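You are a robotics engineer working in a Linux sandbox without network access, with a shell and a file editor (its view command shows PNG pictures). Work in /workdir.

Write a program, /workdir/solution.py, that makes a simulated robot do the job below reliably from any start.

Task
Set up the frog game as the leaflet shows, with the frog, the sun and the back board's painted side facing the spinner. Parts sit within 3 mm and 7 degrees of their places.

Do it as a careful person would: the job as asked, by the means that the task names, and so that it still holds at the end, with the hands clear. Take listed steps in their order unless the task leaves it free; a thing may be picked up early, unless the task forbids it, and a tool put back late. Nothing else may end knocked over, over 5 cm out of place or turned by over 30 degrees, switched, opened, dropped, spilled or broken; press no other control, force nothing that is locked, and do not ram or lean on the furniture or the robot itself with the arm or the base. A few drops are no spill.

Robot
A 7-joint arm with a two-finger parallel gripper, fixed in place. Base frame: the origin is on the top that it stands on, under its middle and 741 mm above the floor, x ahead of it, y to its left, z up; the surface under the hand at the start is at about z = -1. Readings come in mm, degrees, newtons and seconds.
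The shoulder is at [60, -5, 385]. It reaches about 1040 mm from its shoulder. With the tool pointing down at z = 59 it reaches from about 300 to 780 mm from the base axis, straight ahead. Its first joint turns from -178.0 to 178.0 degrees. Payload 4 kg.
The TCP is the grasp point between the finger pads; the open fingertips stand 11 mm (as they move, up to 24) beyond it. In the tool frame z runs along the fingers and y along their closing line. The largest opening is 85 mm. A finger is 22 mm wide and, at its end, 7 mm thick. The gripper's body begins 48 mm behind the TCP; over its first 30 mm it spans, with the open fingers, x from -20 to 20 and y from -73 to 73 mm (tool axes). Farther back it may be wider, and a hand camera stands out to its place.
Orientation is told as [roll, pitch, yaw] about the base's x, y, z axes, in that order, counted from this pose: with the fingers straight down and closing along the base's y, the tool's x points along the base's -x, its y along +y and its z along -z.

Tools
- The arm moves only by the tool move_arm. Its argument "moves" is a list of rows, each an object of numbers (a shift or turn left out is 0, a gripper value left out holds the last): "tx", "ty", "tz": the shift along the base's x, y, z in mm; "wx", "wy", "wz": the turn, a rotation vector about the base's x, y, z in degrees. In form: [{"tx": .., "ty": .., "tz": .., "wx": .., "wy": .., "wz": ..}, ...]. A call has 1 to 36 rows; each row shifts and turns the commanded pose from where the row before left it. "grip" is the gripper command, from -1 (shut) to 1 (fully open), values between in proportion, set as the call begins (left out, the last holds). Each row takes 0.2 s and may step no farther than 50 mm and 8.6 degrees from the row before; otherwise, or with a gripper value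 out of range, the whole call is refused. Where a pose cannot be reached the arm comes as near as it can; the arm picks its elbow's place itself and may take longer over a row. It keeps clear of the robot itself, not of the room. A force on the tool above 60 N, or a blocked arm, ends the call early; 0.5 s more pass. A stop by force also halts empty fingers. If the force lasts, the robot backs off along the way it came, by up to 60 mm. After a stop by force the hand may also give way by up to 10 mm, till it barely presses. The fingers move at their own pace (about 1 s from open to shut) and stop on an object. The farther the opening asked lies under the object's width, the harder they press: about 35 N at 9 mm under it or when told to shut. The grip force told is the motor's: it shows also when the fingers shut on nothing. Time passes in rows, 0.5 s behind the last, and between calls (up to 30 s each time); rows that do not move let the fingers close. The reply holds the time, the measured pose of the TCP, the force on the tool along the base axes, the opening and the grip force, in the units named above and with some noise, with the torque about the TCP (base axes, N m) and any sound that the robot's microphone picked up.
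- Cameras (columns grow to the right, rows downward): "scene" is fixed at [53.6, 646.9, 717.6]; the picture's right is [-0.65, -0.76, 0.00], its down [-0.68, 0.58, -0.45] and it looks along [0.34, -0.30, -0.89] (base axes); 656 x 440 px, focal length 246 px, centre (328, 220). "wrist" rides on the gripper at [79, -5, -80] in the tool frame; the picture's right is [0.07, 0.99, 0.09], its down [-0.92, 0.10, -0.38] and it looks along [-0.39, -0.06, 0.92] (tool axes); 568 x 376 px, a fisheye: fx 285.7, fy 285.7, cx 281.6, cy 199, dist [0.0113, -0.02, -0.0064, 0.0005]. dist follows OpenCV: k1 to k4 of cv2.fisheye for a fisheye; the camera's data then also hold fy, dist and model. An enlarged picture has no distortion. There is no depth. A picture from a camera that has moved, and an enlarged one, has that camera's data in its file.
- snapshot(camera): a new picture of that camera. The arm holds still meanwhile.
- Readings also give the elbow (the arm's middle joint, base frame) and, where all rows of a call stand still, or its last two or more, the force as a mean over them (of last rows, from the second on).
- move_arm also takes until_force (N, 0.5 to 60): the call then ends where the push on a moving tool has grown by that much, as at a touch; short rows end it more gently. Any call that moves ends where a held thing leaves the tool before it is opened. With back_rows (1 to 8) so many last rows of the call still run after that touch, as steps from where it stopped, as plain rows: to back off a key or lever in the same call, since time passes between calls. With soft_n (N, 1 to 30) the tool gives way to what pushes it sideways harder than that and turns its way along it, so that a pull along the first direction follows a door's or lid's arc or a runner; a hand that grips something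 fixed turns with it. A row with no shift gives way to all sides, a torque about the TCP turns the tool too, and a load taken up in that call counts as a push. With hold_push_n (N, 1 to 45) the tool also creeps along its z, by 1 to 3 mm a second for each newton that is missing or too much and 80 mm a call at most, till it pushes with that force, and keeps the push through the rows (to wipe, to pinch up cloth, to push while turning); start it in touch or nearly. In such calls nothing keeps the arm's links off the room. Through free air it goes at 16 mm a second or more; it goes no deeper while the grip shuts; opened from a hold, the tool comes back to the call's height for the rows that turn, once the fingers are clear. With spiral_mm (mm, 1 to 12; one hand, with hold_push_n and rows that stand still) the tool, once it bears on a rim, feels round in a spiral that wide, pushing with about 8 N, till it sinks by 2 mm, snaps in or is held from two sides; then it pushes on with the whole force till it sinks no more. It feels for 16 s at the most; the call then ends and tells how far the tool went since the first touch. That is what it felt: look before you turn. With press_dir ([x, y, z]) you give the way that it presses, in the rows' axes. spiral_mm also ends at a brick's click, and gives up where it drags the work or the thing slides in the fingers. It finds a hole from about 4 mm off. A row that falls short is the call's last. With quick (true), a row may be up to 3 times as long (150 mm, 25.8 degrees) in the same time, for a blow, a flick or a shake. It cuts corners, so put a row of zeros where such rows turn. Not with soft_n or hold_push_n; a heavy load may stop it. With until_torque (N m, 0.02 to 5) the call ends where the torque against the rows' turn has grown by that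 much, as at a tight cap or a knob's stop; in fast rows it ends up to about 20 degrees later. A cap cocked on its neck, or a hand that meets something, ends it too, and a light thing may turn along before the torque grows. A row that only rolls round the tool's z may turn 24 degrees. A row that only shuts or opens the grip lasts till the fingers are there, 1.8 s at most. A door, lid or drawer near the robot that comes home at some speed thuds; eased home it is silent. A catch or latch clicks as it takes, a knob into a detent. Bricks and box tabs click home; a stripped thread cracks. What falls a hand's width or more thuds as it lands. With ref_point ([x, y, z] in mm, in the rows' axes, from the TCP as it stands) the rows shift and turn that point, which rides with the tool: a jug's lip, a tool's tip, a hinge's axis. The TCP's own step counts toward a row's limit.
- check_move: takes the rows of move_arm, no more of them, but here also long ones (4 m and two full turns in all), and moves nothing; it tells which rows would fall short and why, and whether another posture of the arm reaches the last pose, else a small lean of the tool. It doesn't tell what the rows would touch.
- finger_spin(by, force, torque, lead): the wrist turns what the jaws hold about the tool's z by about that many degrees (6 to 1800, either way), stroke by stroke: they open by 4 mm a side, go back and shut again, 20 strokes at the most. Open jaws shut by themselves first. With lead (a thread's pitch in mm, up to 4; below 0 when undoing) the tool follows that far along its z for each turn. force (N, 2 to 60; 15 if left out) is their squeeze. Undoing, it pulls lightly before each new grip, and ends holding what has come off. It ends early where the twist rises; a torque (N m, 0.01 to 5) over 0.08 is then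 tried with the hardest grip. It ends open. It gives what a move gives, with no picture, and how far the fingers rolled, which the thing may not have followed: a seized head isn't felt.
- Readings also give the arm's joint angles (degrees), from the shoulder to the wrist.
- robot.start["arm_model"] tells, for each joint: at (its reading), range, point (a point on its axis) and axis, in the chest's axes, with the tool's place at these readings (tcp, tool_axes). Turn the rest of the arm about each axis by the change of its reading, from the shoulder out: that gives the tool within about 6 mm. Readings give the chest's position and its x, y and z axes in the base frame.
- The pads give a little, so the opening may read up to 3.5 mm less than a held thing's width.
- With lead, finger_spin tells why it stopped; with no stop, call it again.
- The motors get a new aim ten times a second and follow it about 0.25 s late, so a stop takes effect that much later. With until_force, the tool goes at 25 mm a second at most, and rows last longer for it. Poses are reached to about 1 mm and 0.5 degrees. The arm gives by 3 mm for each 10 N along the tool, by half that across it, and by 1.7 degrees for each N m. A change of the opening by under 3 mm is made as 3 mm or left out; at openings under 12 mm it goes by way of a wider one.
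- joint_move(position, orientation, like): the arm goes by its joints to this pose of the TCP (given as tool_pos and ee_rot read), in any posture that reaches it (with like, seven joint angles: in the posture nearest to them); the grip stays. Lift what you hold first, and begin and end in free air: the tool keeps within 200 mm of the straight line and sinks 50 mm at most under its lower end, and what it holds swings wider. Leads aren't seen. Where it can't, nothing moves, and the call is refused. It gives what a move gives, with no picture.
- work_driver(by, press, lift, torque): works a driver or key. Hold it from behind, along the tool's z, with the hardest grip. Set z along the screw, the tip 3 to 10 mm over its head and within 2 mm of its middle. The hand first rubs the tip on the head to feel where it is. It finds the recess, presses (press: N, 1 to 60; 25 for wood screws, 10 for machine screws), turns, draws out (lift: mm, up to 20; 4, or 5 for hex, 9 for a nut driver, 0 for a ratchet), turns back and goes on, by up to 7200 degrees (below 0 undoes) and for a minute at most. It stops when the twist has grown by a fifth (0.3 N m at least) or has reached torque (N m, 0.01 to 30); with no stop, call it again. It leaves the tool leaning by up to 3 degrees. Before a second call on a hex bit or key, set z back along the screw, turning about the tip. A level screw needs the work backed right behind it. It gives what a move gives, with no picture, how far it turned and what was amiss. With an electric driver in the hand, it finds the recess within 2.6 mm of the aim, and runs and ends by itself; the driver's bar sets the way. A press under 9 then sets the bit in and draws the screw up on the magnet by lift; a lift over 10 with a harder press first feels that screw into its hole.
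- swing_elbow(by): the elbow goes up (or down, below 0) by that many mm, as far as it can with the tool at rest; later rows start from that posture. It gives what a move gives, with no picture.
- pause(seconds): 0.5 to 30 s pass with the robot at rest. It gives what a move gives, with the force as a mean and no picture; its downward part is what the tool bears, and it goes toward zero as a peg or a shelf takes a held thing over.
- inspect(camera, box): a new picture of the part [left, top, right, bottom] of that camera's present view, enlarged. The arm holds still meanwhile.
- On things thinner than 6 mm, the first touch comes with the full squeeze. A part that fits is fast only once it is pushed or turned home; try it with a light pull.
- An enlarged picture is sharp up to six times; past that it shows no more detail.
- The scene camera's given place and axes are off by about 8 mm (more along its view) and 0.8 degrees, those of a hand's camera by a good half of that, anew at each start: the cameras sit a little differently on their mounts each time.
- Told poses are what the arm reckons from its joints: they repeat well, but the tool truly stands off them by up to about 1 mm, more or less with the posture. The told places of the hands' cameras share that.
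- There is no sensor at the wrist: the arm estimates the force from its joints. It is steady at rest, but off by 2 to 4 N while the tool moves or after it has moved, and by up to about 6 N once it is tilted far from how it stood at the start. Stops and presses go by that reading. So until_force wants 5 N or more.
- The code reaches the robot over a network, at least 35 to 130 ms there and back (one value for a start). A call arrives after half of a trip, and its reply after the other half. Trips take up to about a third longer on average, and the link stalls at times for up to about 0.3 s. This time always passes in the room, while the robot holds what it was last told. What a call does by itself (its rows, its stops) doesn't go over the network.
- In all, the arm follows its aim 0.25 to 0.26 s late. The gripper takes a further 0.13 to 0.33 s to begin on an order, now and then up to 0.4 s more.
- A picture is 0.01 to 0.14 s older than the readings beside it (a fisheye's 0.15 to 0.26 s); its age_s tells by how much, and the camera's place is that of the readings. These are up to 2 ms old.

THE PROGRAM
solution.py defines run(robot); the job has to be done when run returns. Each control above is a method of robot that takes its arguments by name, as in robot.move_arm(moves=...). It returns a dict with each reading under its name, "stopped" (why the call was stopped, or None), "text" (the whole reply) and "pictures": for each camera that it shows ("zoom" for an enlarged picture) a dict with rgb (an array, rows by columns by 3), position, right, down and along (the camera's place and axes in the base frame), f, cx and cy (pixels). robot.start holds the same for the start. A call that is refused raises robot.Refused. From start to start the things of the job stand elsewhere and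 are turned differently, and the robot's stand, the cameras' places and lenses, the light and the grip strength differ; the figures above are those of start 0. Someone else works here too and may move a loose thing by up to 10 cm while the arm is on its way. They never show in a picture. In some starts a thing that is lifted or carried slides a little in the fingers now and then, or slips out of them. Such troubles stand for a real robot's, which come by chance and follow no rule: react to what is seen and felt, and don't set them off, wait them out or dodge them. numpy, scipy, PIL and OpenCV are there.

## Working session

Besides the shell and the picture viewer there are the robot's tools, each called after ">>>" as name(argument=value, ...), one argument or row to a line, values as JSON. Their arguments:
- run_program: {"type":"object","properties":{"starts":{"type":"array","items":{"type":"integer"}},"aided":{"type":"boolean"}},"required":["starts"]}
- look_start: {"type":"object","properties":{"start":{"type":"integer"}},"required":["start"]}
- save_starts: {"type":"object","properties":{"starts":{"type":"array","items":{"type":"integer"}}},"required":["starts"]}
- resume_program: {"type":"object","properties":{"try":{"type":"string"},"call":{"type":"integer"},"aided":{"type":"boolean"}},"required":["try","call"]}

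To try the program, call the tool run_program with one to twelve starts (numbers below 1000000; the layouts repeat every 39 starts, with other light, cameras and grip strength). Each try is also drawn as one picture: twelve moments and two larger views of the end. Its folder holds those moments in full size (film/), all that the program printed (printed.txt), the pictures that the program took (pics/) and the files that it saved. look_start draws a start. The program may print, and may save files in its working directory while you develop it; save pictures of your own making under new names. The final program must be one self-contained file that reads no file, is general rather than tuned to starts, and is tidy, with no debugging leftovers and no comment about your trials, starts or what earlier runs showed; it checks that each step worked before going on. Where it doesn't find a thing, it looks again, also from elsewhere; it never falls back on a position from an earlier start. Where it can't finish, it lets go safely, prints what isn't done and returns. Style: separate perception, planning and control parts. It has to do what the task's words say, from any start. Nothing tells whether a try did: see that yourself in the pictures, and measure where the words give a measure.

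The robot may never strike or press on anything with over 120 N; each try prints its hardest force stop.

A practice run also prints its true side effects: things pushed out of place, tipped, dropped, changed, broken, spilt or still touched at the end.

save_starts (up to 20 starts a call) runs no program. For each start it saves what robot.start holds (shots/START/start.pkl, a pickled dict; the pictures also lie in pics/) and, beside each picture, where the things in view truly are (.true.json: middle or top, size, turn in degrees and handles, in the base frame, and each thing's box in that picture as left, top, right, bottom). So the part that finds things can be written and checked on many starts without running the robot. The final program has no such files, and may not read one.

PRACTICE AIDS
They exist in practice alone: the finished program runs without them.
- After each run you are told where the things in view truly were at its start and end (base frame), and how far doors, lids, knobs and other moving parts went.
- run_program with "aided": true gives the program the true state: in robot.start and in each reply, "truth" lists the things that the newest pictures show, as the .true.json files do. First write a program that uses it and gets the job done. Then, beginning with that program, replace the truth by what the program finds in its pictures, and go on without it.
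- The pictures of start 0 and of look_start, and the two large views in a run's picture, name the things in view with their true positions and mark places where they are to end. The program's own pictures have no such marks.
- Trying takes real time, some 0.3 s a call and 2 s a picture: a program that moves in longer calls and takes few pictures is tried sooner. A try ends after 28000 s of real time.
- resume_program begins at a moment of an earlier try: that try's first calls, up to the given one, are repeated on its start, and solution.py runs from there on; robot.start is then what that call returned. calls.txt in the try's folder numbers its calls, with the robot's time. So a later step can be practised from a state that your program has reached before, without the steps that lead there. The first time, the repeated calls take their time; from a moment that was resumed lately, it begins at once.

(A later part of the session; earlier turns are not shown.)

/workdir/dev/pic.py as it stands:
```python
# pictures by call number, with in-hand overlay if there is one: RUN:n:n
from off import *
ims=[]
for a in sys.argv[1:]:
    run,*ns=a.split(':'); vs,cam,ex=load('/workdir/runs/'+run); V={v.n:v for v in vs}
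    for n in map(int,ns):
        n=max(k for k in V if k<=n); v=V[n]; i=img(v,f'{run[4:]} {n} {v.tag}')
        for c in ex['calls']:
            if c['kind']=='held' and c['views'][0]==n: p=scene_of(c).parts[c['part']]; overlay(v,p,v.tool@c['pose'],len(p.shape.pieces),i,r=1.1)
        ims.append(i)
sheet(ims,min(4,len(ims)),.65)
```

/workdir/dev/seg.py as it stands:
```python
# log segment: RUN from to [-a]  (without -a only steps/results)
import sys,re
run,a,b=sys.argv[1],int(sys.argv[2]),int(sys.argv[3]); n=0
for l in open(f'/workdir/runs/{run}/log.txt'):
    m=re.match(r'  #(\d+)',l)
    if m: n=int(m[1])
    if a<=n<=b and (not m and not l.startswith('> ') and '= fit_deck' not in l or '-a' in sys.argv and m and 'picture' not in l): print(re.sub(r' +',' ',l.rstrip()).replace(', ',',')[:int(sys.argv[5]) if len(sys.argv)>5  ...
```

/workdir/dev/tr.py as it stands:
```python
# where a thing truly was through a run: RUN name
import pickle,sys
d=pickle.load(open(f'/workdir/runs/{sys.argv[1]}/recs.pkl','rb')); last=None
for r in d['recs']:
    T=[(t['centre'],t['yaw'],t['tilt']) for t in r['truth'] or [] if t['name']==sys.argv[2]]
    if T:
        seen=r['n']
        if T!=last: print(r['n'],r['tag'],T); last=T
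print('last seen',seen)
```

```bash
cd /workdir/dev && python3 seg.py 020_start69 533 543 -a 300 | grep '#' | grep -v pause | sed 's/J \[[^]]*\]//' | cut -c1-200; python3 seg.py 020_start69 615 618 -a 300 | grep '#' | sed 's/J \[[^]]*\]//' | cut -c1-240; echo; python3 seg.py 020_start57 616 624 -a 300 | grep -v pause| sed 's/J \[[^]]*\]//' | cut -c1-200; echo;  python3 seg.py 020_start41 552 558 -a 300 | grep -v pause| sed 's/J \[[^]]*\]//' | cut -c1-170; python3 tr.py 020_start55 'painted back board' | head -24; python3 pic.py 020_start69:541 020_start57:622 020_start41:552:599 020_start55:373:379:437:785
```

```text
 #533 772.5 move_ {'moves': 1} [287.7,-216.7,35.0] [-0.1,-4.2,107.9] F [-0.5,0.1,-0.8] gap 41.2 0.0 
 #534 773.2 move_ {'moves': 1} [287.7,-216.7,35.0] [-0.1,-4.2,107.9] F [-0.5,0.0,-0.7] gap 41.2 0.1 
 #535 774.0 move_ {'moves': 1} [287.6,-215.6,36.1] [-0.1,-4.2,108.0] F [-0.1,1.0,-0.6] gap 41.2 0.1 
 #536 775.4 move_ {'moves': 1,'grip': -1.0} [287.5,-215.7,35.9] [0.0,-4.5,108.3] F [0.1,0.7,-0.5] gap 30.8 35.0 
 #537 776.7 move_ {'moves': 4,'until_force': 30} [287.1,-216.3,56.0] [-0.1,-4.5,108.3] F [0.4,-0.6,0.7] gap 30.8 34.8 
 #539 781.8 move_ {'moves': 22} [476.8,161.6,174.8] [0.3,-4.0,157.6] F [0.4,0.2,-1.3] gap 30.4 33.9 
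 #542 783.9 move_ {'moves': 1} [476.9,161.5,175.5] [-0.2,-4.0,157.9] F [0.4,1.1,-0.4] gap 30.4 34.3 
 #543 788.1 move_ {'moves': 28,'until_force': 10} [477.3,161.4,80.7] [-0.1,-4.0,157.9] F [1.4,-0.2,0.9] gap 0.0 15.5  ['stopped in row 20: the held thing left the tool; the commanded pose is now the m
! lower failed #543: it slipped out of the fingers
! fill failed #543: it slipped out of the fingers
 #615 904.4 move_ {'moves': 1,'grip': -1.0} [452.1,171.4,56.5] [-0.1,-0.1,68.7] F [2.3,1.9,-0.5] gap 8.0 34.7 
 #616 905.8 move_ {'moves': 4,'until_force': 30} [452.4,172.2,76.2] [-0.1,-0.1,68.7] F [2.6,0.2,-2.0] gap 8.0 34.6 
 #618 908.1 move_ {'moves': 19} [495.5,96.1,212.7] [0.3,-0.1,60.3] F [0.5,0.6,-0.3] gap 0.0 27.7  ['heard: thud','stopped in row 10: the held thing left the tool; the commanded pose is now the measured one']
! insert failed #618: it slipped out of the fingers
! fill failed #618: it slipped out of the fingers

 #616 905.2 move_ {'moves': 1} [395.8,-197.1,36.4] [8.0,-20.2,50.0] F [-0.8,-1.7,2.2] gap 34.6 0.0 
 trim [ 0.7 -0.7 -0.6] -> [ 0.2 0. -0.6] 3
 #617 906.7 move_ {'moves': 1,'grip': -1.0} [395.7,-196.7,36.1] [8.1,-20.3,50.0] F [-1.1,-1.2,2.2] gap 28.1 48.9 
 #618 908.3 move_ {'moves': 5,'until_force': 30} [395.5,-197.3,56.1] [8.1,-20.2,50.0] F [-1.4,-1.1,1.2] gap 28.1 48.8 
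= pick gap 28.1 width 27.8
 #620 914.5 move_ {'moves': 26} [445.1,294.8,174.8] [-0.1,-33.9,-166.5] F [-0.6,0.4,-0.6] gap 28.1 48.8 
= hold_seen 0.0s sun [-0. -0. 0. 0. 0. 0.] sup=0.98 sun c=[409.1 285.6 151.9] yaw=-76.6 tilt=93.5 | err [ 0.1 -0.4 0.9] yaw -77.0 tilt 94
 #623 916.6 move_ {'moves': 1} [445.3,294.6,174.6] [-0.1,-34.4,-166.6] F [0.3,-0.5,0.1] gap 28.1 49.1 
 #624 920.9 move_ {'moves': 28,'until_force': 10} [444.0,294.1,81.4] [0.0,-34.2,-166.6] F [-1.4,-0.8,-0.3] gap 0.0 23.7  ['heard: thud','stopped in row 19: the held thing left the tool; the commanded 
! lower failed #624: it slipped out of the fingers
! fill failed #624: it slipped out of the fingers

 #553 830.8 move_ {'moves': 10,'until_force': 10} [517.6,-366.3,24.5] [-15.3,-10.9,102.2] F [-0.4,0.3,1.0] gap 41.1 0.0 
 #554 831.6 move_ {'moves': 1} [517.7,-366.4,24.8] [-15.4,-10.8,102.2] F [-0.7,0.2,0.9] gap 41.1 0.0 
 #555 832.4 move_ {'moves': 1} [518.1,-367.2,23.4] [-15.4,-11.3,102.2] F [0.1,-0.2,1.4] gap 41.1 0.1 
 trim [ 0.5 -0.8 -0.3] -> [0. 0.1 0.8] 2
 #556 833.8 move_ {'moves': 1,'grip': -1.0} [518.6,-366.9,24.3] [-15.4,-11.3,102.2] F [-0.4,0.8,1.3] gap 0.0 34.4  ['stopped in row 1: the held thing left the tool; the c
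 #557 835.4 move_ {'moves': 1,'grip': -0.03529411764705881} [518.5,-366.9,24.1] [-15.4,-11.3,102.2] F [0.0,0.7,1.3] gap 40.8 0.1 
 #558 837.0 move_ {'moves': 5} [507.4,-379.2,69.6] [-15.5,-11.1,102.2] F [-0.4,1.5,0.9] gap 40.8 0.2 
! pick failed #558: the fingers did not close on it
! fill failed #558: the fingers did not close on it
4  [([218.0, -195.0, 49.0], -59.0, 0)]
336 find_deck [([395.0, -244.0, 39.0], -152.0, 53)]
379 pick [([400.0, -264.0, 31.0], -149.0, 110)]
446 find_deck [([399.0, -265.0, 30.0], -149.0, 108)]
481 find_deck [([379.0, -266.0, 25.0], -149.0, 100)]
516 find_deck [([378.0, -267.0, 24.0], -149.0, 99)]
564 find_deck [([377.0, -268.0, 23.0], -148.0, 98)]
597 find_deck [([376.0, -268.0, 23.0], -148.0, 98)]
643 find_deck [([376.0, -268.0, 22.0], -148.0, 97)]
693 find_deck [([375.0, -269.0, 21.0], -148.0, 96)]
751 find_deck [([375.0, -269.0, 21.0], -148.0, 95)]
794 find_deck [([374.0, -269.0, 20.0], -148.0, 94)]
837 find_deck [([373.0, -269.0, 19.0], -148.0, 94)]
880 find_deck [([372.0, -269.0, 19.0], -147.0, 93)]
923 find_deck [([371.0, -270.0, 18.0], -147.0, 92)]
966 find_deck [([367.0, -271.0, 17.0], -147.0, 90)]
1015 find_deck [([366.0, -271.0, 17.0], -147.0, 90)]
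1081 find_deck [([365.0, -272.0, 16.0], -147.0, 90)]
1135 check_hold [([495.0, 216.0, 239.0], -98.0, 90)]
1142 release [([493.0, 217.0, 109.0], -25.0, 90)]
1162 find_deck [([556.0, -103.0, 168.0], -146.0, 0)]
1166 find_deck [([418.0, -55.0, 304.0], -171.0, 41)]
1171 insert [([555.0, -104.0, 169.0], -146.0, 1)]
1183 release [([555.0, -104.0, 90.0], -146.0, 0)]
```

View /workdir/dev/v.png

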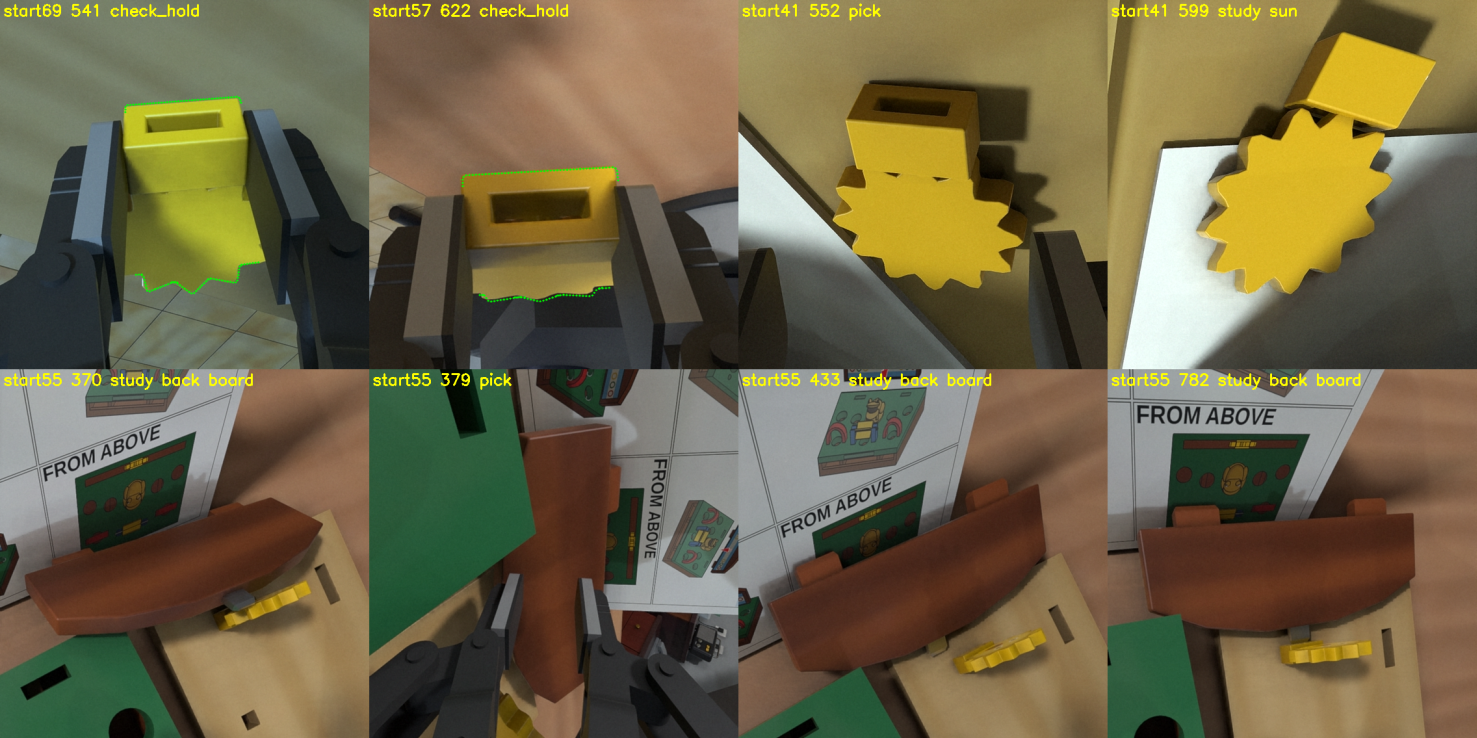

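```bash
cd /workdir && wc -l src/* && cat build.sh && cat src/15_kinds*
```

```text
  116 src/00_head.py
  280 src/10_models.py
  106 src/15_kinds.py
  262 src/20_camera.py
  379 src/30_parts.py
  148 src/40_motion.py
  189 src/45_grasp.py
   90 src/50_scene.py
  145 src/60_arm.py
  194 src/65_scout.py
  266 src/70_job.py
 2175 total
#!/bin/sh
# ./build.sh -> logging build; ./build.sh clean -> final build
cd /workdir; if [ "$1" = clean ]; then cat src/*.py > solution.py; else cat src/*.py dev/hooks.py $1 > solution.py; fi; python3 -c "import solution" && wc -l solution.py; rm -rf log.txt __pycache__
@dataclass(frozen=True)
class Grip:
    """A place to pinch a part: the point midway between the pads, their line and their gap.

    depths tell how far past the point the fingertips may go, the best first. Flat pads set a
    part square unless it is rounded.
    """
    point: tuple
    axis: tuple
    width: float
    depths: tuple
    cost: float = 0.0
    rounded: bool = False


@dataclass(eq=False)
class Kind:
    """A kind of part. symmetries are the turns that leave it the same.

    rests tell which of its directions may point up when it is put down for a new grip, the most
    useful first. On a part whose outline is the same from both sides, marks holds points that are
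    painted on the front, and as many plain ones. push is the force that seats it, in N.
    """
    name: str
    make: callable
    paint: str
    symmetries: list
    grips: list
    rests: list
    marks: tuple = None
    push: float = 14.0


ALONG, ACROSS, ENDWISE = (1, 0, 0), (0, 1, 0), (0, 0, 1)
ON_END, ON_FACE = [(1, 0, 0), (-1, 0, 0)], [(0, 1, 0), (0, -1, 0)]
ONE_WAY, TWO_WAYS = [turn()], [turn(), turn(z=180)]

FROG = Kind("frog", frog_shape, "gold", ONE_WAY,
            grips=[Grip((0, 9, 13.3), ALONG, 51, (7, 4), rounded=True),
                   Grip((0, -0.3, 15), ACROSS, 65, (8, 5), 3.0, rounded=True)],
            rests=[(0, y, 1) for y in (-0.43, 0.43, -1.1)] + [(x, 0.11, -0.17) for x in both(1)]
            + [(x, -1, 0.2) for x in both(0.6)] + [(0, -0.64, -0.77)])
POST = Kind("post", post_shape, "blue", TWO_WAYS,
            grips=[Grip((0, 0, 25), ALONG, 14, (6, 3, 0, -2.5)),
                   Grip((0, 0, 25), ACROSS, 16, (6, 3, 0, -2.5)),
                   Grip((0, 0, 12.5), ENDWISE, 51, (4, 2, 0), 3.0)],
            rests=ON_END + ON_FACE)
SPINNER = Kind("spinner", spinner_shape, "gold",
               [end @ turn(x=roll) for end in TWO_WAYS for roll in range(0, 360, 90)],
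               grips=[Grip((x, 0, 0), ACROSS, 27.4, (12, 8, 0), abs(x) / 10) for x in (0, -8, 8)]
               + [Grip((0, 0, 9.5), ALONG, 47, (5, 3), 0.5)],
               rests=[ENDWISE], push=8.0)
BRIDGE = Kind("bridge", bridge_shape, "red", TWO_WAYS,
              grips=[Grip((0, 0, 37), ACROSS, 16, (9, 5)), Grip((0, 0, 9), ALONG, 57, (5, 2.5, 0, -2.5), 1.0)]
              + [Grip((x, 0, 29), ACROSS, 16, (8, 4), 1.5) for x in both(18)]
              + [Grip((x, 0, 5), ALONG, 9, (5, 2), 3.0) for x in both(24)],
              rests=ON_FACE)
BACK_BOARD = Kind("back board", back_board_shape, "flag", ONE_WAY,
                  grips=[Grip((x, 0, 60), ACROSS, 14, (12, 6), abs(x) / 15) for x in (0, -30, 30)]
                  + [Grip((x, 0, 15), ACROSS, 14, (12, 4, -2), 2.0) for x in (0, -30, 30)]
                  + [Grip((x, 0, 30), ACROSS, 14, (22, 10), 4.0) for x in both(95)]
                  + [Grip((x, 0, 37.7), ENDWISE, 75.4, (4, 0, -2), 3.0) for x in both(25)],
                  rests=ON_END + ON_FACE,
                  marks=tuple([(x, -7, z) for x in range(-60, 61, 15)] for z in (41, 57)))
SUN = Kind("sun", sun_shape, "gold", ONE_WAY,
           grips=[Grip((0, 0, 48), ACROSS, 8.3, (8, 2)), Grip((0, 0, 10), ALONG, 28, (4, 1, -2), 2.0),
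                  Grip((0, 0, 8), ACROSS, 14, (6, 0), 4.0), Grip((0, 0, 32.6), ENDWISE, 65.3, (3, 1), 4.0)]
           + [Grip((x, 0, 39.5), ACROSS, 8.3, (6, 2), 2.5) for x in both(13)]
           + [Grip((0, 0, 39.5), tuple(turn(y=a)[:3, 0]), 50, (9, 3, 0, -2, -4), 2.0) for a in both(15)],
           rests=[ENDWISE] + [(0, y, -0.06) for y in both(1)] + [(x, 0, 0.28) for x in both(1)],
           marks=tuple([(x, -4, z) for x in both(half) for z in (30.5, 32, 33.5)] for half in (1.5, 11)))


@dataclass(eq=False)
class Seat:
    """A place on the deck as the leaflet shows it: the part's origin in the deck's frame."""
    name: str
    kind: Kind
    place: tuple


SEATS = [Seat("frog", FROG, (0, 18, 0)),
         Seat("left post", POST, (-33, -60, 0)),
         Seat("right post", POST, (33, -60, 0)),
         Seat("spinner", SPINNER, (0, -60, 28.6)),
         Seat("left bridge", BRIDGE, (-89, -50, 0)),
         Seat("right bridge", BRIDGE, (89, -50, 0)),
         Seat("back board", BACK_BOARD, (0, 83, 0)),
         Seat("sun", SUN, (0, 83, 75.3))]


@dataclass(eq=False)
class Part(Thing):
    """One of the game's parts; its pose is None while its place is unknown."""
    kind: Kind = None
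    last_seen: np.ndarray = None

    @property
    def surroundings(self):
        """Points that a close picture of the part should take in."""
        return self.corners + box(both(12), both(12), both(12))[:, None]

    def lose(self):
        self.last_seen, self.pose = self.middle, None
```

```bash
cd /workdir && cat src/70_job*
```

```text
# ======================================================================================
# Control: handling the parts
# ======================================================================================

class Fitter:
    """Picks parts up and puts them in their seats."""

    def __init__(self, arm, scene, scout):
        self.arm, self.scene, self.scout = arm, scene, scout
        self.failed_grasps = []

    def carry_way(self, start, part, grasp, goal):
        """The way from a tool pose to above a goal of the held part, clear of all loose things."""
        scene = self.scene
        floor = cruising_height((start @ grasp.hold)[:3, 3], goal[:3, 3], scene.loose_things(part))
        ends = [raised(tool, max(0.0, floor - apply(tool @ grasp.hold, part.shape.corners)[:, 2].min()))
                for tool in (start, grasp.tool(goal))]
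        ends = [from_polar(to_polar(tool)) for tool in ends]
        load = [(hand_shape(round(grasp.width)), np.eye(4)), (part.shape, grasp.hold)]
        return ends[:1] + route(*ends, load, scene.things(part))

    def choose(self, part, plans):
        """The first plan that the arm itself finds it can follow."""
        arm = self.arm
        for plan in itertools.islice(plans, 25):
            tool = plan.grasp.tool(part.pose, plan.skew)
            way = route(arm.tool, tool @ shift(z=-STANDOFF), [(hand_shape(plan.opening), np.eye(4))],
                        self.scene.things())
            if arm.can_follow(way, [tool], self.carry_way(tool, part, plan.grasp, plan.goal),
                              [plan.grasp.tool(plan.goal)]):
                return plan
        return None

    def pick(self, part, plan):
        """Takes a part and lifts it out of its socket."""
        arm, scene, grasp = self.arm, self.scene, plan.grasp
        tool = grasp.tool(part.pose, plan.skew)
        standoff = tool @ shift(z=-STANDOFF)
        arm.open(plan.opening)
        arm.follow(route(arm.tool, standoff, arm.load(), scene.things()))
        if has_left(part, [arm.picture(part.surroundings)], scene.blockers(part)):
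            raise StepFailed("it has moved")
        self.failed_grasps.append(grasp)
        if arm.feel(tool, 10):
            if difference(arm.tool, tool)[0] > 3.5:
                arm.follow([standoff])
                raise StepFailed("the hand met something on its way in")
            arm.follow([arm.tool @ shift(z=fingertip(plan.opening) - fingertip(grasp.width) - 1)])
        else:
            arm.trim(tool)
        before = arm.tool
        arm.shut()
        if not -4.5 < arm.gap - grasp.width < 6:
            arm.open(plan.opening)
            arm.follow([standoff])
            raise StepFailed("the fingers did not close on it")
        arm.held, arm.grasp = part, squared(grasp, inverse(before) @ part.pose, scene.scale)
        part.lose()
        if arm.feel(raised(arm.tool, 20), 30):
            raise StepFailed("it does not come free")

    def check_hold(self):
        """Looks how the part sits in the fingers, since it may have slid."""
        arm = self.arm
        view = arm.picture(arm.carried()[0].corners + box(both(12), both(12), (-22, 9))[:, None])
        arm.grasp.hold = hold_seen(arm.held, view, arm.grasp)

    def carry(self, goals):
        """Carries the held part to above the first of the goals that the hand can bring it to."""
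        arm = self.arm
        for goal in goals:
            tool = arm.grasp.tool(goal)
            if clearance(arm.hand()[0], tool, self.scene.things()) > -1.5:
                way = self.carry_way(arm.tool, arm.held, arm.grasp, goal)
                if arm.can_follow(way, [tool]):
                    arm.follow(way, 30)
                    return goal
        raise StepFailed("it cannot be brought there as it is held")

    def lower(self, goal, force):
        """Lowers the held part towards a pose till it meets a force."""
        arm = self.arm
        home = arm.grasp.tool(goal)
        above = raised(home, PEG * self.scene.scale + 5)
        arm.follow([raised(home, max(arm.tool[2, 3], above[2, 3]) - home[2, 3])], 20)
        if not arm.feel(above, 10):
            arm.trim(above)
            arm.feel(raised(home, -6), force, 3)

    def press_home(self, goal):
        """Sets the held part into its seat from above it; tells whether it went in."""
        arm = self.arm
        home = arm.grasp.tool(goal)
        halfway = home[2, 3] + 0.45 * PEG * self.scene.scale
        self.lower(goal, arm.held.kind.push)
        if arm.tool[2, 3] > halfway:
            arm.search_hole(arm.held.kind.push)
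        if arm.tool[2, 3] > halfway:
            arm.follow([raised(arm.tool, 15)], 8)
            return False
        if arm.held.kind is SPINNER:
            arm.trim(raised(home, arm.tool[2, 3] - home[2, 3] + 1))
        return True

    def hovers_over(self, goal):
        return np.hypot(*(self.arm.grasp.tool(goal) - self.arm.tool)[:2, 3]) < 25

    def insert(self, seat, goal):
        """Carries the held part to its seat, at best in the planned pose, and presses it home."""
        scene = self.scene
        for _ in range(3):
            place = inverse(scene.deck.pose) @ self.carry([goal] + scene.seat_poses(seat))
            above = self.arm.tool
            self.scout.find_deck()
            self.check_hold()
            goal = scene.deck.pose @ place
            if difference(self.arm.tool, above)[0] > 5 or not self.hovers_over(goal):
                goal = self.carry([goal] + scene.seat_poses(seat))
                self.scout.glance_at_deck()
                self.check_hold()
            if self.hovers_over(goal) and self.press_home(goal):
                return
        raise StepFailed("it does not go into its seat")

    def release(self):
        """Lets go of the part and draws back; gives a view of it."""
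        arm, part = self.arm, self.arm.held
        pose = arm.tool @ arm.grasp.hold
        cost, opening = access(part, pose, arm.grasp, self.scene.things())
        arm.open(opening if cost < np.inf else arm.gap + 7)
        part.pose = pose
        arm.follow([arm.tool @ shift(z=-STANDOFF)], 15)
        return arm.picture(part.surroundings)

    def set_aside(self):
        """Sets the held part down as it is held, on a free spot if one is in reach, and lets go."""
        arm, scene = self.arm, self.scene
        held = arm.carried()[0]
        rest = shift(*-held.middle[:2], -held.corners[:, 2].min()) @ held.pose
        with contextlib.suppress(StepFailed):
            self.carry(sorted(free_poses(arm.held, rest, scene.free_areas()[0], scene.things()),
                              key=lambda pose: difference(pose, held.pose)[1]))
        if arm.held:
            arm.feel(raised(arm.tool, scene.ground[2, 3] - arm.tool[2, 3]), 8)
            self.release()

    def drag(self, part):
        """Draws a part that the fingers cannot get around into the open."""
        arm, scene = self.arm, self.scene
        support = scene.support_of(part.middle)
        lengths = (40, 70, 110, 160) if support is scene.table else (25, 40)
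        arm.shut()
        for tool, step in itertools.islice(drags(part, support, lengths, scene.things(part)), 10):
            way = route(arm.tool, tool @ shift(z=-STANDOFF), arm.load(), scene.things())
            if arm.can_follow(way, [tool], [step @ tool]):
                arm.follow(way)
                arm.feel(tool @ shift(z=8), 6, 3)
                arm.wipe(step @ arm.tool)
                part.pose = step @ part.pose
                part.lose()
                arm.follow([arm.tool @ shift(z=-STANDOFF)], 15)
                return
        raise StepFailed("the hand cannot take it as it lies")

    def advance(self, part, seat):
        """Brings a part to its seat, or first to where it can be taken better; gives views of it."""
        scene = self.scene
        goals, things = scene.seat_poses(seat), scene.things(part)
        plan = self.choose(part, transfers(part, [part.pose], goals, things, self.failed_grasps))
        if plan:
            self.pick(part, plan)
            self.insert(seat, plan.goal)
            return [self.release()]
        plan = (self.choose(part, detours(part, goals, scene.free_areas(), things, self.failed_grasps))
                or self.choose(part, rescues(part, scene.free_areas(), things, self.failed_grasps)))
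        if plan:
            self.pick(part, plan)
            self.carry([plan.goal])
            self.check_hold()
            self.lower(plan.goal, 7)
            return [self.release()]
        self.drag(part)
        return []


# ======================================================================================
# The job
# ======================================================================================

class Job:
    """Fills the seats in the leaflet's order, each checked by sight before the next."""

    def __init__(self, robot):
        self.arm, self.scene = Arm(robot), Scene()
        self.scout = Scout(self.arm, self.scene)
        self.fitter = Fitter(self.arm, self.scene, self.scout)

    def empty_seats(self):
        return [seat for seat in SEATS if seat not in self.scene.filled]

    def part_for(self, seat):
        """A free part of the seat's kind: one that has been dropped, else the nearest."""
        def rank(part):
            if part.pose is None:
                return np.inf if part.last_seen is None else 0
            return self.scene.miss(part.pose, seat)[0]

        seated = self.scene.filled.values()
        return min((part for part in self.scene.parts if part.kind is seat.kind and part not in seated), key=rank)

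    def fill(self, seat):
        part, views = self.part_for(seat), []
        for _ in range(7):
            self.scout.find(part, views)
            if not self.scene.sits(part.pose, seat) and self.scene.miss(part.pose, seat)[0] < 20:
                self.scout.find_deck()
            if self.scene.sits(part.pose, seat):
                self.scene.filled[seat] = part
                self.fitter.failed_grasps.clear()
                return
            views = self.fitter.advance(part, seat)
        raise StepFailed("it does not come to sit in its place")

    def recover(self):
        """Frees the hand and the joints after a trouble, and looks whether it has undone anything."""
        if self.arm.held:
            self.fitter.set_aside()
        self.arm.relax(heading(self.scene.deck.middle - SHOULDER))
        self.scout.review()

    def work(self):
        self.scout.explore()
        troubles, shaken = collections.Counter(), False
        while shaken or self.empty_seats():
            try:
                if shaken:
                    self.recover()
                    shaken = False
                for seat in self.empty_seats():
                    self.fill(seat)
                self.scout.review()
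            except StepFailed as trouble:
                seat = (self.empty_seats() or SEATS[-1:])[0]
                troubles[seat] += 1
                if isinstance(trouble, PartLost) or troubles[seat] > 7:
                    raise
                print(f"{seat.name}: {trouble}; trying again.")
                shaken = True

    def withdraw(self):
        """Lets go of anything held and takes the hand clear."""
        if self.arm.held:
            with contextlib.suppress(StepFailed):
                self.fitter.set_aside()
        self.arm.rise(300)


def run(robot):
    job = Job(robot)
    for stage in (job.work, job.withdraw):
        try:
            stage()
        except (StepFailed, robot.Refused) as trouble:
            print(f"Stopped: {trouble}.")
    missing = ", ".join(seat.name for seat in job.empty_seats())
    print(f"Not in place: {missing}." if missing else "The frog game is set up.")
```

```bash
cd /workdir && cat src/00_head.py src/45_grasp.py src/50_scene.py
```

```text
"""Sets up the frog game in the leaflet's order: frog, posts, spinner, bridges, back board, sun.

Parts of this file: geometry, models, perception, planning, control, and the job itself.
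Poses are 4 x 4 matrices, in mm; angles are in degrees.
"""
import collections
import contextlib
import functools
import heapq
import itertools
from dataclasses import dataclass, replace

import cv2
import numpy as np
from scipy.ndimage import gaussian_filter1d
from scipy.spatial import ConvexHull
from scipy.spatial.transform import Rotation


class StepFailed(Exception):
    """A step did not give the result that it should."""


class PartLost(StepFailed):
    """A part cannot be found or taken, so trying again is of no use."""


# ======================================================================================
# Geometry
# ======================================================================================

def shift(x=0.0, y=0.0, z=0.0):
    pose = np.eye(4)
    pose[:3, 3] = x, y, z
    return pose


def turn(x=0.0, y=0.0, z=0.0):
    """The turn by a rotation vector."""
    pose = np.eye(4)
    pose[:3, :3] = cv2.Rodrigues(np.radians([float(x), float(y), float(z)]))[0]
    return pose


def nudge(six):
    """The pose made of a shift (three numbers) and a rotation vector (three more)."""
    pose = turn(*six[3:6])
    pose[:3, 3] = six[:3]
    return pose


def rotvec(pose):
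    return Rotation.from_matrix(pose[:3, :3]).as_rotvec(degrees=True)


def inverse(pose):
    back = np.eye(4)
    back[:3, :3] = pose[:3, :3].T
    back[:3, 3] = -pose[:3, :3].T @ pose[:3, 3]
    return back


def apply(pose, points):
    return np.asarray(points, float) @ pose[:3, :3].T + pose[:3, 3]


def unit(vectors):
    vectors = np.asarray(vectors, float)
    return vectors / np.maximum(np.linalg.norm(vectors, axis=-1, keepdims=True), 1e-12)


def moved(pose, six):
    """The pose shifted along, and turned on the spot about, the axes that it is given in."""
    result = turn(*six[3:6]) @ pose
    result[:3, 3] = pose[:3, 3] + six[:3]
    return result


def raised(pose, height):
    return shift(z=height) @ pose


def difference(first, second):
    """Distance and angle between two poses."""
    between = inverse(first) @ second
    return np.linalg.norm(between[:3, 3]), np.linalg.norm(rotvec(between))


def wrap(angle):
    return (angle + 180.0) % 360.0 - 180.0


def heading(vector):
    return np.degrees(np.arctan2(vector[1], vector[0]))


def angle_between(first, second):
    return np.degrees(np.arccos(np.clip(unit(first) @ unit(second), -1.0, 1.0)))


def swing(start, end):
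    """The shortest turn that takes one direction into another."""
    axis = np.cross(start, end)
    if np.linalg.norm(axis) < 1e-9:
        axis = np.cross(start, [0.0, 1.0, 0.0] if abs(start[1]) < 0.9 else [1.0, 0.0, 0.0])
    return turn(*unit(axis) * angle_between(start, end))


def first_of(option):
    return option[0]


UP = np.array([0.0, 0.0, 1.0])
FINGERS_DOWN = turn(y=180)


def fresh_viewpoint(now, mount, part, views, things):
    """The viewpoint that adds most to what the views show of a part."""
    target, radius = part.middle, part.shape.radius
    earlier = [target - view.pose[:3, 3] for view in views]
    probes = target + 0.7 * (part.corners[::len(part.corners) // 24] - target)
    others = [thing for thing in things if thing is not part]
    options = []
    for side in range(0, 360, 45):
        sight = slanted(heading(part.pose[:3, 0]) + side + 15, 33)
        tool = viewpoint(now, mount, target, 0.6 * radius, max(215, 2.3 * radius), sight, things)
        eye = (tool @ mount)[:3, 3]
        hidden = np.any([thing.hides(eye, probes) for thing in others], axis=0).mean()
        apart = min([50] + [angle_between(target - eye, other) for other in earlier])
        facing = abs(unit(target - eye) @ part.pose[:3, 1]) * (part.kind.marks is not None)
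        distance, angle = difference(now, tool)
        effort = distance / 1500 + angle / 400 + strain(tool) / 2
        options.append((effort + 3 * hidden - apart / 40 - min(facing, 0.45), tool))
    return [tool for _, tool in sorted(options, key=first_of)]


def cruising_height(start, goal, things):
    """A height above all loose things that could be pushed into the way between two points."""
    way = np.linspace(start, goal, 12)[:, :2]
    return 12 + max([goal[2]] + [thing.corners[:, 2].max() for thing in things
                                 if np.hypot(*(way - thing.middle[:2]).T).min() < thing.shape.radius + 100])


# ======================================================================================
# Planning: grasps
# ======================================================================================

STANDOFF = 48.0
DOUBT = 1.0


@dataclass(eq=False)
class Grasp:
    """A way to hold a part: its pose and the grip's point, both in the tool frame."""
    hold: np.ndarray
    point: np.ndarray
    width: float
    grip: Grip
    cost: float

    def tool(self, pose, skew=0):
        """The tool's pose for one of the part; with a skew, it leans towards one of its fingers."""
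        tool = pose @ inverse(self.hold)
        return tool @ shift(*self.point) @ turn(x=skew) @ shift(*-self.point) if skew else tool


@dataclass
class Transfer:
    """A plan to take a part with a grasp and bring it from a start pose to a goal pose."""
    cost: float
    grasp: Grasp
    opening: int
    skew: float
    start: np.ndarray
    goal: np.ndarray


@functools.lru_cache(maxsize=None)
def grasps_of(part):
    grasps, scale = [], part.shape.scale
    for grip in part.kind.grips:
        axis, width = np.array(grip.axis, float), grip.width * scale
        for lean, side, (rank, depth) in itertools.product(np.arange(-180, 180, 7.5), both(1),
                                                           enumerate(grip.depths)):
            ahead = -(turn(*axis * lean) @ swing(ALONG, axis))[:3, 2]
            point = UP * (fingertip(width) - depth * scale)
            tool = shift(*np.multiply(grip.point, scale))
            tool[:3, :3] = np.column_stack([np.cross(side * axis, ahead), side * axis, ahead])
            grasps.append(Grasp(shift(*point) @ inverse(tool), point, width, grip, grip.cost + 0.5 * rank))
    return grasps


def squared(grasp, hold, scale):
    """The grasp that comes about when the pads close on a part that has a pose in the tool frame."""
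    point = apply(hold, np.multiply(grasp.grip.point, scale))
    axis = hold[:3, :3] @ grasp.grip.axis
    centred = point * [1, 0, 1]
    return replace(grasp, point=centred,
                   hold=shift(*centred) @ swing(axis, axis * [0, 1, 0]) @ shift(*-point) @ hold)


def lean_costs(grasps, poses):
    """For each grasp and pose of the part, the cost of the tool's lean."""
    downward = -np.array([grasp.hold[2, :3] for grasp in grasps]) @ np.reshape(poses, (-1, 4, 4))[:, 2, :3].T
    lean = np.degrees(np.arccos(np.clip(downward, -1, 1)))
    return np.where(lean < 80, (lean / 28) ** 2 + lean / 60, np.inf)


def access(part, pose, grasp, things, skew=0):
    """The cost of closing on, or letting go of, a part at a pose, and the opening to do it with."""
    tool, width, placed = grasp.tool(pose, skew), round(grasp.width), Thing(part.shape, pose)
    cost = max(map(strain, (tool, tool @ shift(z=-STANDOFF), raised(tool, 22))))
    if (cost < np.inf and clearance(hand_shape(width), tool, things, 1) > 0.9
            and clearance(hand_shape(width + 4), grasp.tool(pose), [placed], 1.5) >= 1.2):
        loose = [thing for thing in things if not thing.bulky]
        for spare, penalty in ((13, 0.0), (7, 1.0)):
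            opening = min(OPEN, width + spare)
            hand, way = hand_shape(opening), [tool @ shift(z=-back) for back in np.linspace(0, STANDOFF, 4)]
            if all(clearance(hand, stop, [placed] + things, 1.5) >= 1.2 for stop in way):
                room = min(clearance(hand, stop, loose, 6.0) for stop in way)
                if room > 3 or spare < 10:
                    return cost + penalty + (6 - room) / 3 + abs(skew) / 3, opening
    return np.inf, OPEN


def transfers(part, starts, goals, things, failed=()):
    """Plans to bring a part from any of the start poses to any of the goals, the best first.

    A part that lies loose may be taken askew, since the closing fingers set it square.
    """
    grasps, poses = grasps_of(part), starts + goals

    @functools.lru_cache(maxsize=None)
    def reach(g, end):
        loose = poses[end] is part.pose and tilt_of(part.pose) > 10
        for skew in (0, -15, 15) if loose else (0,):
            cost, opening = access(part, poses[end], grasps[g], things, skew)
            if cost < np.inf:
                break
        return cost, opening, skew

    costs = np.array([grasp.cost + sum(1.5 for other in failed if difference(other.hold, grasp.hold)[1] < 12)
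                      for grasp in grasps])
    costs = costs[:, None, None] + lean_costs(grasps, starts)[..., None] + lean_costs(grasps, goals)[:, None]
    ready = []
    for index in np.argsort(costs, axis=None)[:np.isfinite(costs).sum()]:
        g, start, goal = np.unravel_index(index, costs.shape)
        cost = costs[g, start, goal]
        while ready and ready[0][0] <= cost:
            yield heapq.heappop(ready)[2]
        ends = [start, len(starts) + goal][::1 if len(starts) <= len(goals) else -1]
        if all(reach(g, end)[0] < np.inf for end in ends):
            cost += sum(reach(g, end)[0] for end in ends)
            cost += np.ptp([to_polar(grasps[g].tool(poses[end]))[5] for end in ends]) / 400
            plan = Transfer(cost, grasps[g], *reach(g, start)[1:], starts[start], goals[goal])
            heapq.heappush(ready, (cost, index, plan))
    yield from (plan for *_, plan in sorted(ready))


def free_poses(part, rest, spots, things):
    """The poses, turned any way on any of the spots, at which a resting part is clear of all else."""
    poses = [spot @ turn(z=yaw) @ rest for spot in spots for yaw in range(0, 360, 30)]
    return [pose for pose in poses if clearance(part.shape, raised(pose, 12), things, 11) > 10]


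def detours(part, goals, areas, things, failed=()):
    """Plans to put a part on a free spot so that it can go on, in one step or more, to a goal."""
    for spots, up in itertools.product(areas, part.kind.rests):
        poses = [raised(pose, -DOUBT) for pose in free_poses(part, part.shape.resting(up), spots, things)]
        onward = itertools.islice(transfers(part, poses, goals, things), 40)
        useful = list({id(plan.start): raised(plan.start, DOUBT) for plan in onward}.values())
        yield from itertools.islice(transfers(part, [part.pose], useful, things, failed), 8)
        goals = goals + useful


def rescues(part, areas, things, failed=()):
    """Plans to bring a part into the open, in any of its rests or turned as it now lies."""
    for spots, up in itertools.product(areas, part.kind.rests + [part.pose[2, :3]]):
        poses = free_poses(part, part.shape.resting(up), spots, things)
        yield from itertools.islice(transfers(part, [part.pose], poses, things, failed), 4)


def drags(part, support, lengths, things):
    """Ways to draw a hemmed-in part into the open with a fingertip on it, as (tool pose, shift)."""
    skin = apply(part.pose, part.shape.skin)
    spread = np.hypot(*(skin - part.middle)[:, :2].T)
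    near = skin[np.hypot(*(skin - skin[spread.argmin()])[:, :2].T) < 7]
    touch = np.r_[near[:, :2].mean(axis=0), near[:, 2].max()]
    tools = [shift(*touch) @ attitude(heading(touch - SHOULDER), *angles) @ shift(z=-fingertip(0))
             for angles in itertools.product(*[range(-30, 31, 15)] * 2, range(-150, 151, 30))]
    tools.sort(key=lambda tool: strain(tool) - tilt_of(tool) / 20)
    others = [thing for thing in things if thing is not support]
    tight = clearance(part.shape, raised(part.pose, 2), others, 0) - 1
    for length, way in itertools.product(lengths, ring(16)):
        steps = [shift(*way * far) for far in np.linspace(0, length, length // 10 + 1)]
        ends = [step @ part.pose for step in steps[-2:]]
        if (all(clearance(part.shape, raised(step @ part.pose, 2), others, 0) > tight for step in steps)
                and all(next(transfers(part, [end], [end], things), None) for end in ends)):
            for tool in shift(*way * 3) @ tools:
                if all(strain(stop) < np.inf and clearance(hand_shape(0), stop, things, 2) > 1
                       for stop in [tool @ shift(z=-STANDOFF)] + [step @ tool for step in steps]):
                    yield tool, steps[-1]
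                    break


# ======================================================================================
# What is known of the table
# ======================================================================================

class Scene:
    """The things on the table, as last seen."""

    def __init__(self):
        self.scale = 1.0
        self.table = Thing(TABLE, np.eye(4), True)
        self.stand = Thing(STAND, np.eye(4), True)
        self.deck = Thing(deck_shape(1.0), None, True)
        self.leaflet = Thing(leaflet_shape(), None, True)
        self.unseen = Thing(UNSEEN, None, True)
        self.trays = {}
        self.parts = []
        self.filled = {}

    def furnish(self, deck_pose, scale):
        """Sets the deck's place, the game's size and the table's height; the trays flank the deck."""
        self.scale = scale
        self.deck = Thing(deck_shape(scale), deck_pose, True)
        self.table.pose = self.stand.pose = shift(z=self.ground[2, 3])
        self.trays = {side: Thing(tray_shape(scale, side > 0), self.ground @ shift(side * 260 * scale), True)
                      for side in (1, -1)}
        self.parts = [Part(seat.kind.make(scale), kind=seat.kind) for seat in SEATS]

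    @property
    def ground(self):
        """The deck's frame, lowered to the table."""
        return raised(self.deck.pose, -DECK_HEIGHT * self.scale)

    def things(self, without=None):
        listed = [self.table, self.stand, self.deck, self.leaflet, self.unseen,
                  *self.trays.values(), *self.parts]
        return [thing for thing in listed if thing.pose is not None and thing is not without]

    def loose_things(self, without=None):
        return [thing for thing in self.blockers(without) if thing is not self.leaflet]

    def blockers(self, without=None):
        """The things that can hide a part."""
        return [thing for thing in [self.deck, self.leaflet, *self.parts]
                if thing.pose is not None and thing is not without]

    def occupied(self, thing):
        """Whether a known part is already where a thing seems to be."""
        return any(np.linalg.norm(part.middle - thing.middle) < 8 or clearance(thing.shape, thing.pose, [part]) < -2.5
                   for part in self.parts if part.pose is not None)

    def move_deck(self, pose):
        for part in self.filled.values():
            part.pose = pose @ inverse(self.deck.pose) @ part.pose
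        self.deck.pose = pose

    def seat_poses(self, seat):
        pose = self.deck.pose @ shift(*np.multiply(seat.place, self.scale))
        return [pose @ same for same in seat.kind.symmetries]

    def free_areas(self):
        """Lists of frames where a part may be put down: in front of the deck, and on the trays."""
        return [[self.ground @ shift(x, -210) for x in (0, -130, 130)],
                [tray.pose @ shift(0, y, TRAY_HEIGHT * self.scale) for tray in self.trays.values() for y in (-60, 10)]]

    def support_of(self, point):
        """The deck, tray or table under a point."""
        for thing in [self.deck, *self.trays.values()]:
            if np.all(np.abs(apply(inverse(thing.pose), point))[:2] < thing.shape.bounds[0, 1, :2]):
                return thing
        return self.table

    def areas_around(self, point):
        """Middles of the areas to search for a lost part, from under a point outward."""
        areas = [apply(self.ground, [x, y, 30]) for x in range(-400, 401, 200) for y in (-250, -60, 90)]
        areas = [area for area in areas if 170 < np.hypot(*(area - SHOULDER)[:2]) < 950]
        start = np.r_[point[:2], areas[0][2]]
        return [start] + sorted(areas, key=lambda area: np.linalg.norm(area - start))

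    def miss(self, pose, seat):
        """How far a part's pose is from a seat, in mm and degrees. The spinner may spin as it likes."""
        distance, angle = min((difference(pose, goal) for goal in self.seat_poses(seat)),
                              key=lambda miss: miss[1])
        if seat.kind is SPINNER:
            angle = 90 - abs(90 - angle_between(pose[:3, 0], self.deck.pose[:3, 0]))
        return distance, angle

    def sits(self, pose, seat):
        return pose is not None and np.all(np.less(self.miss(pose, seat), (2.4, 5.5)))
```

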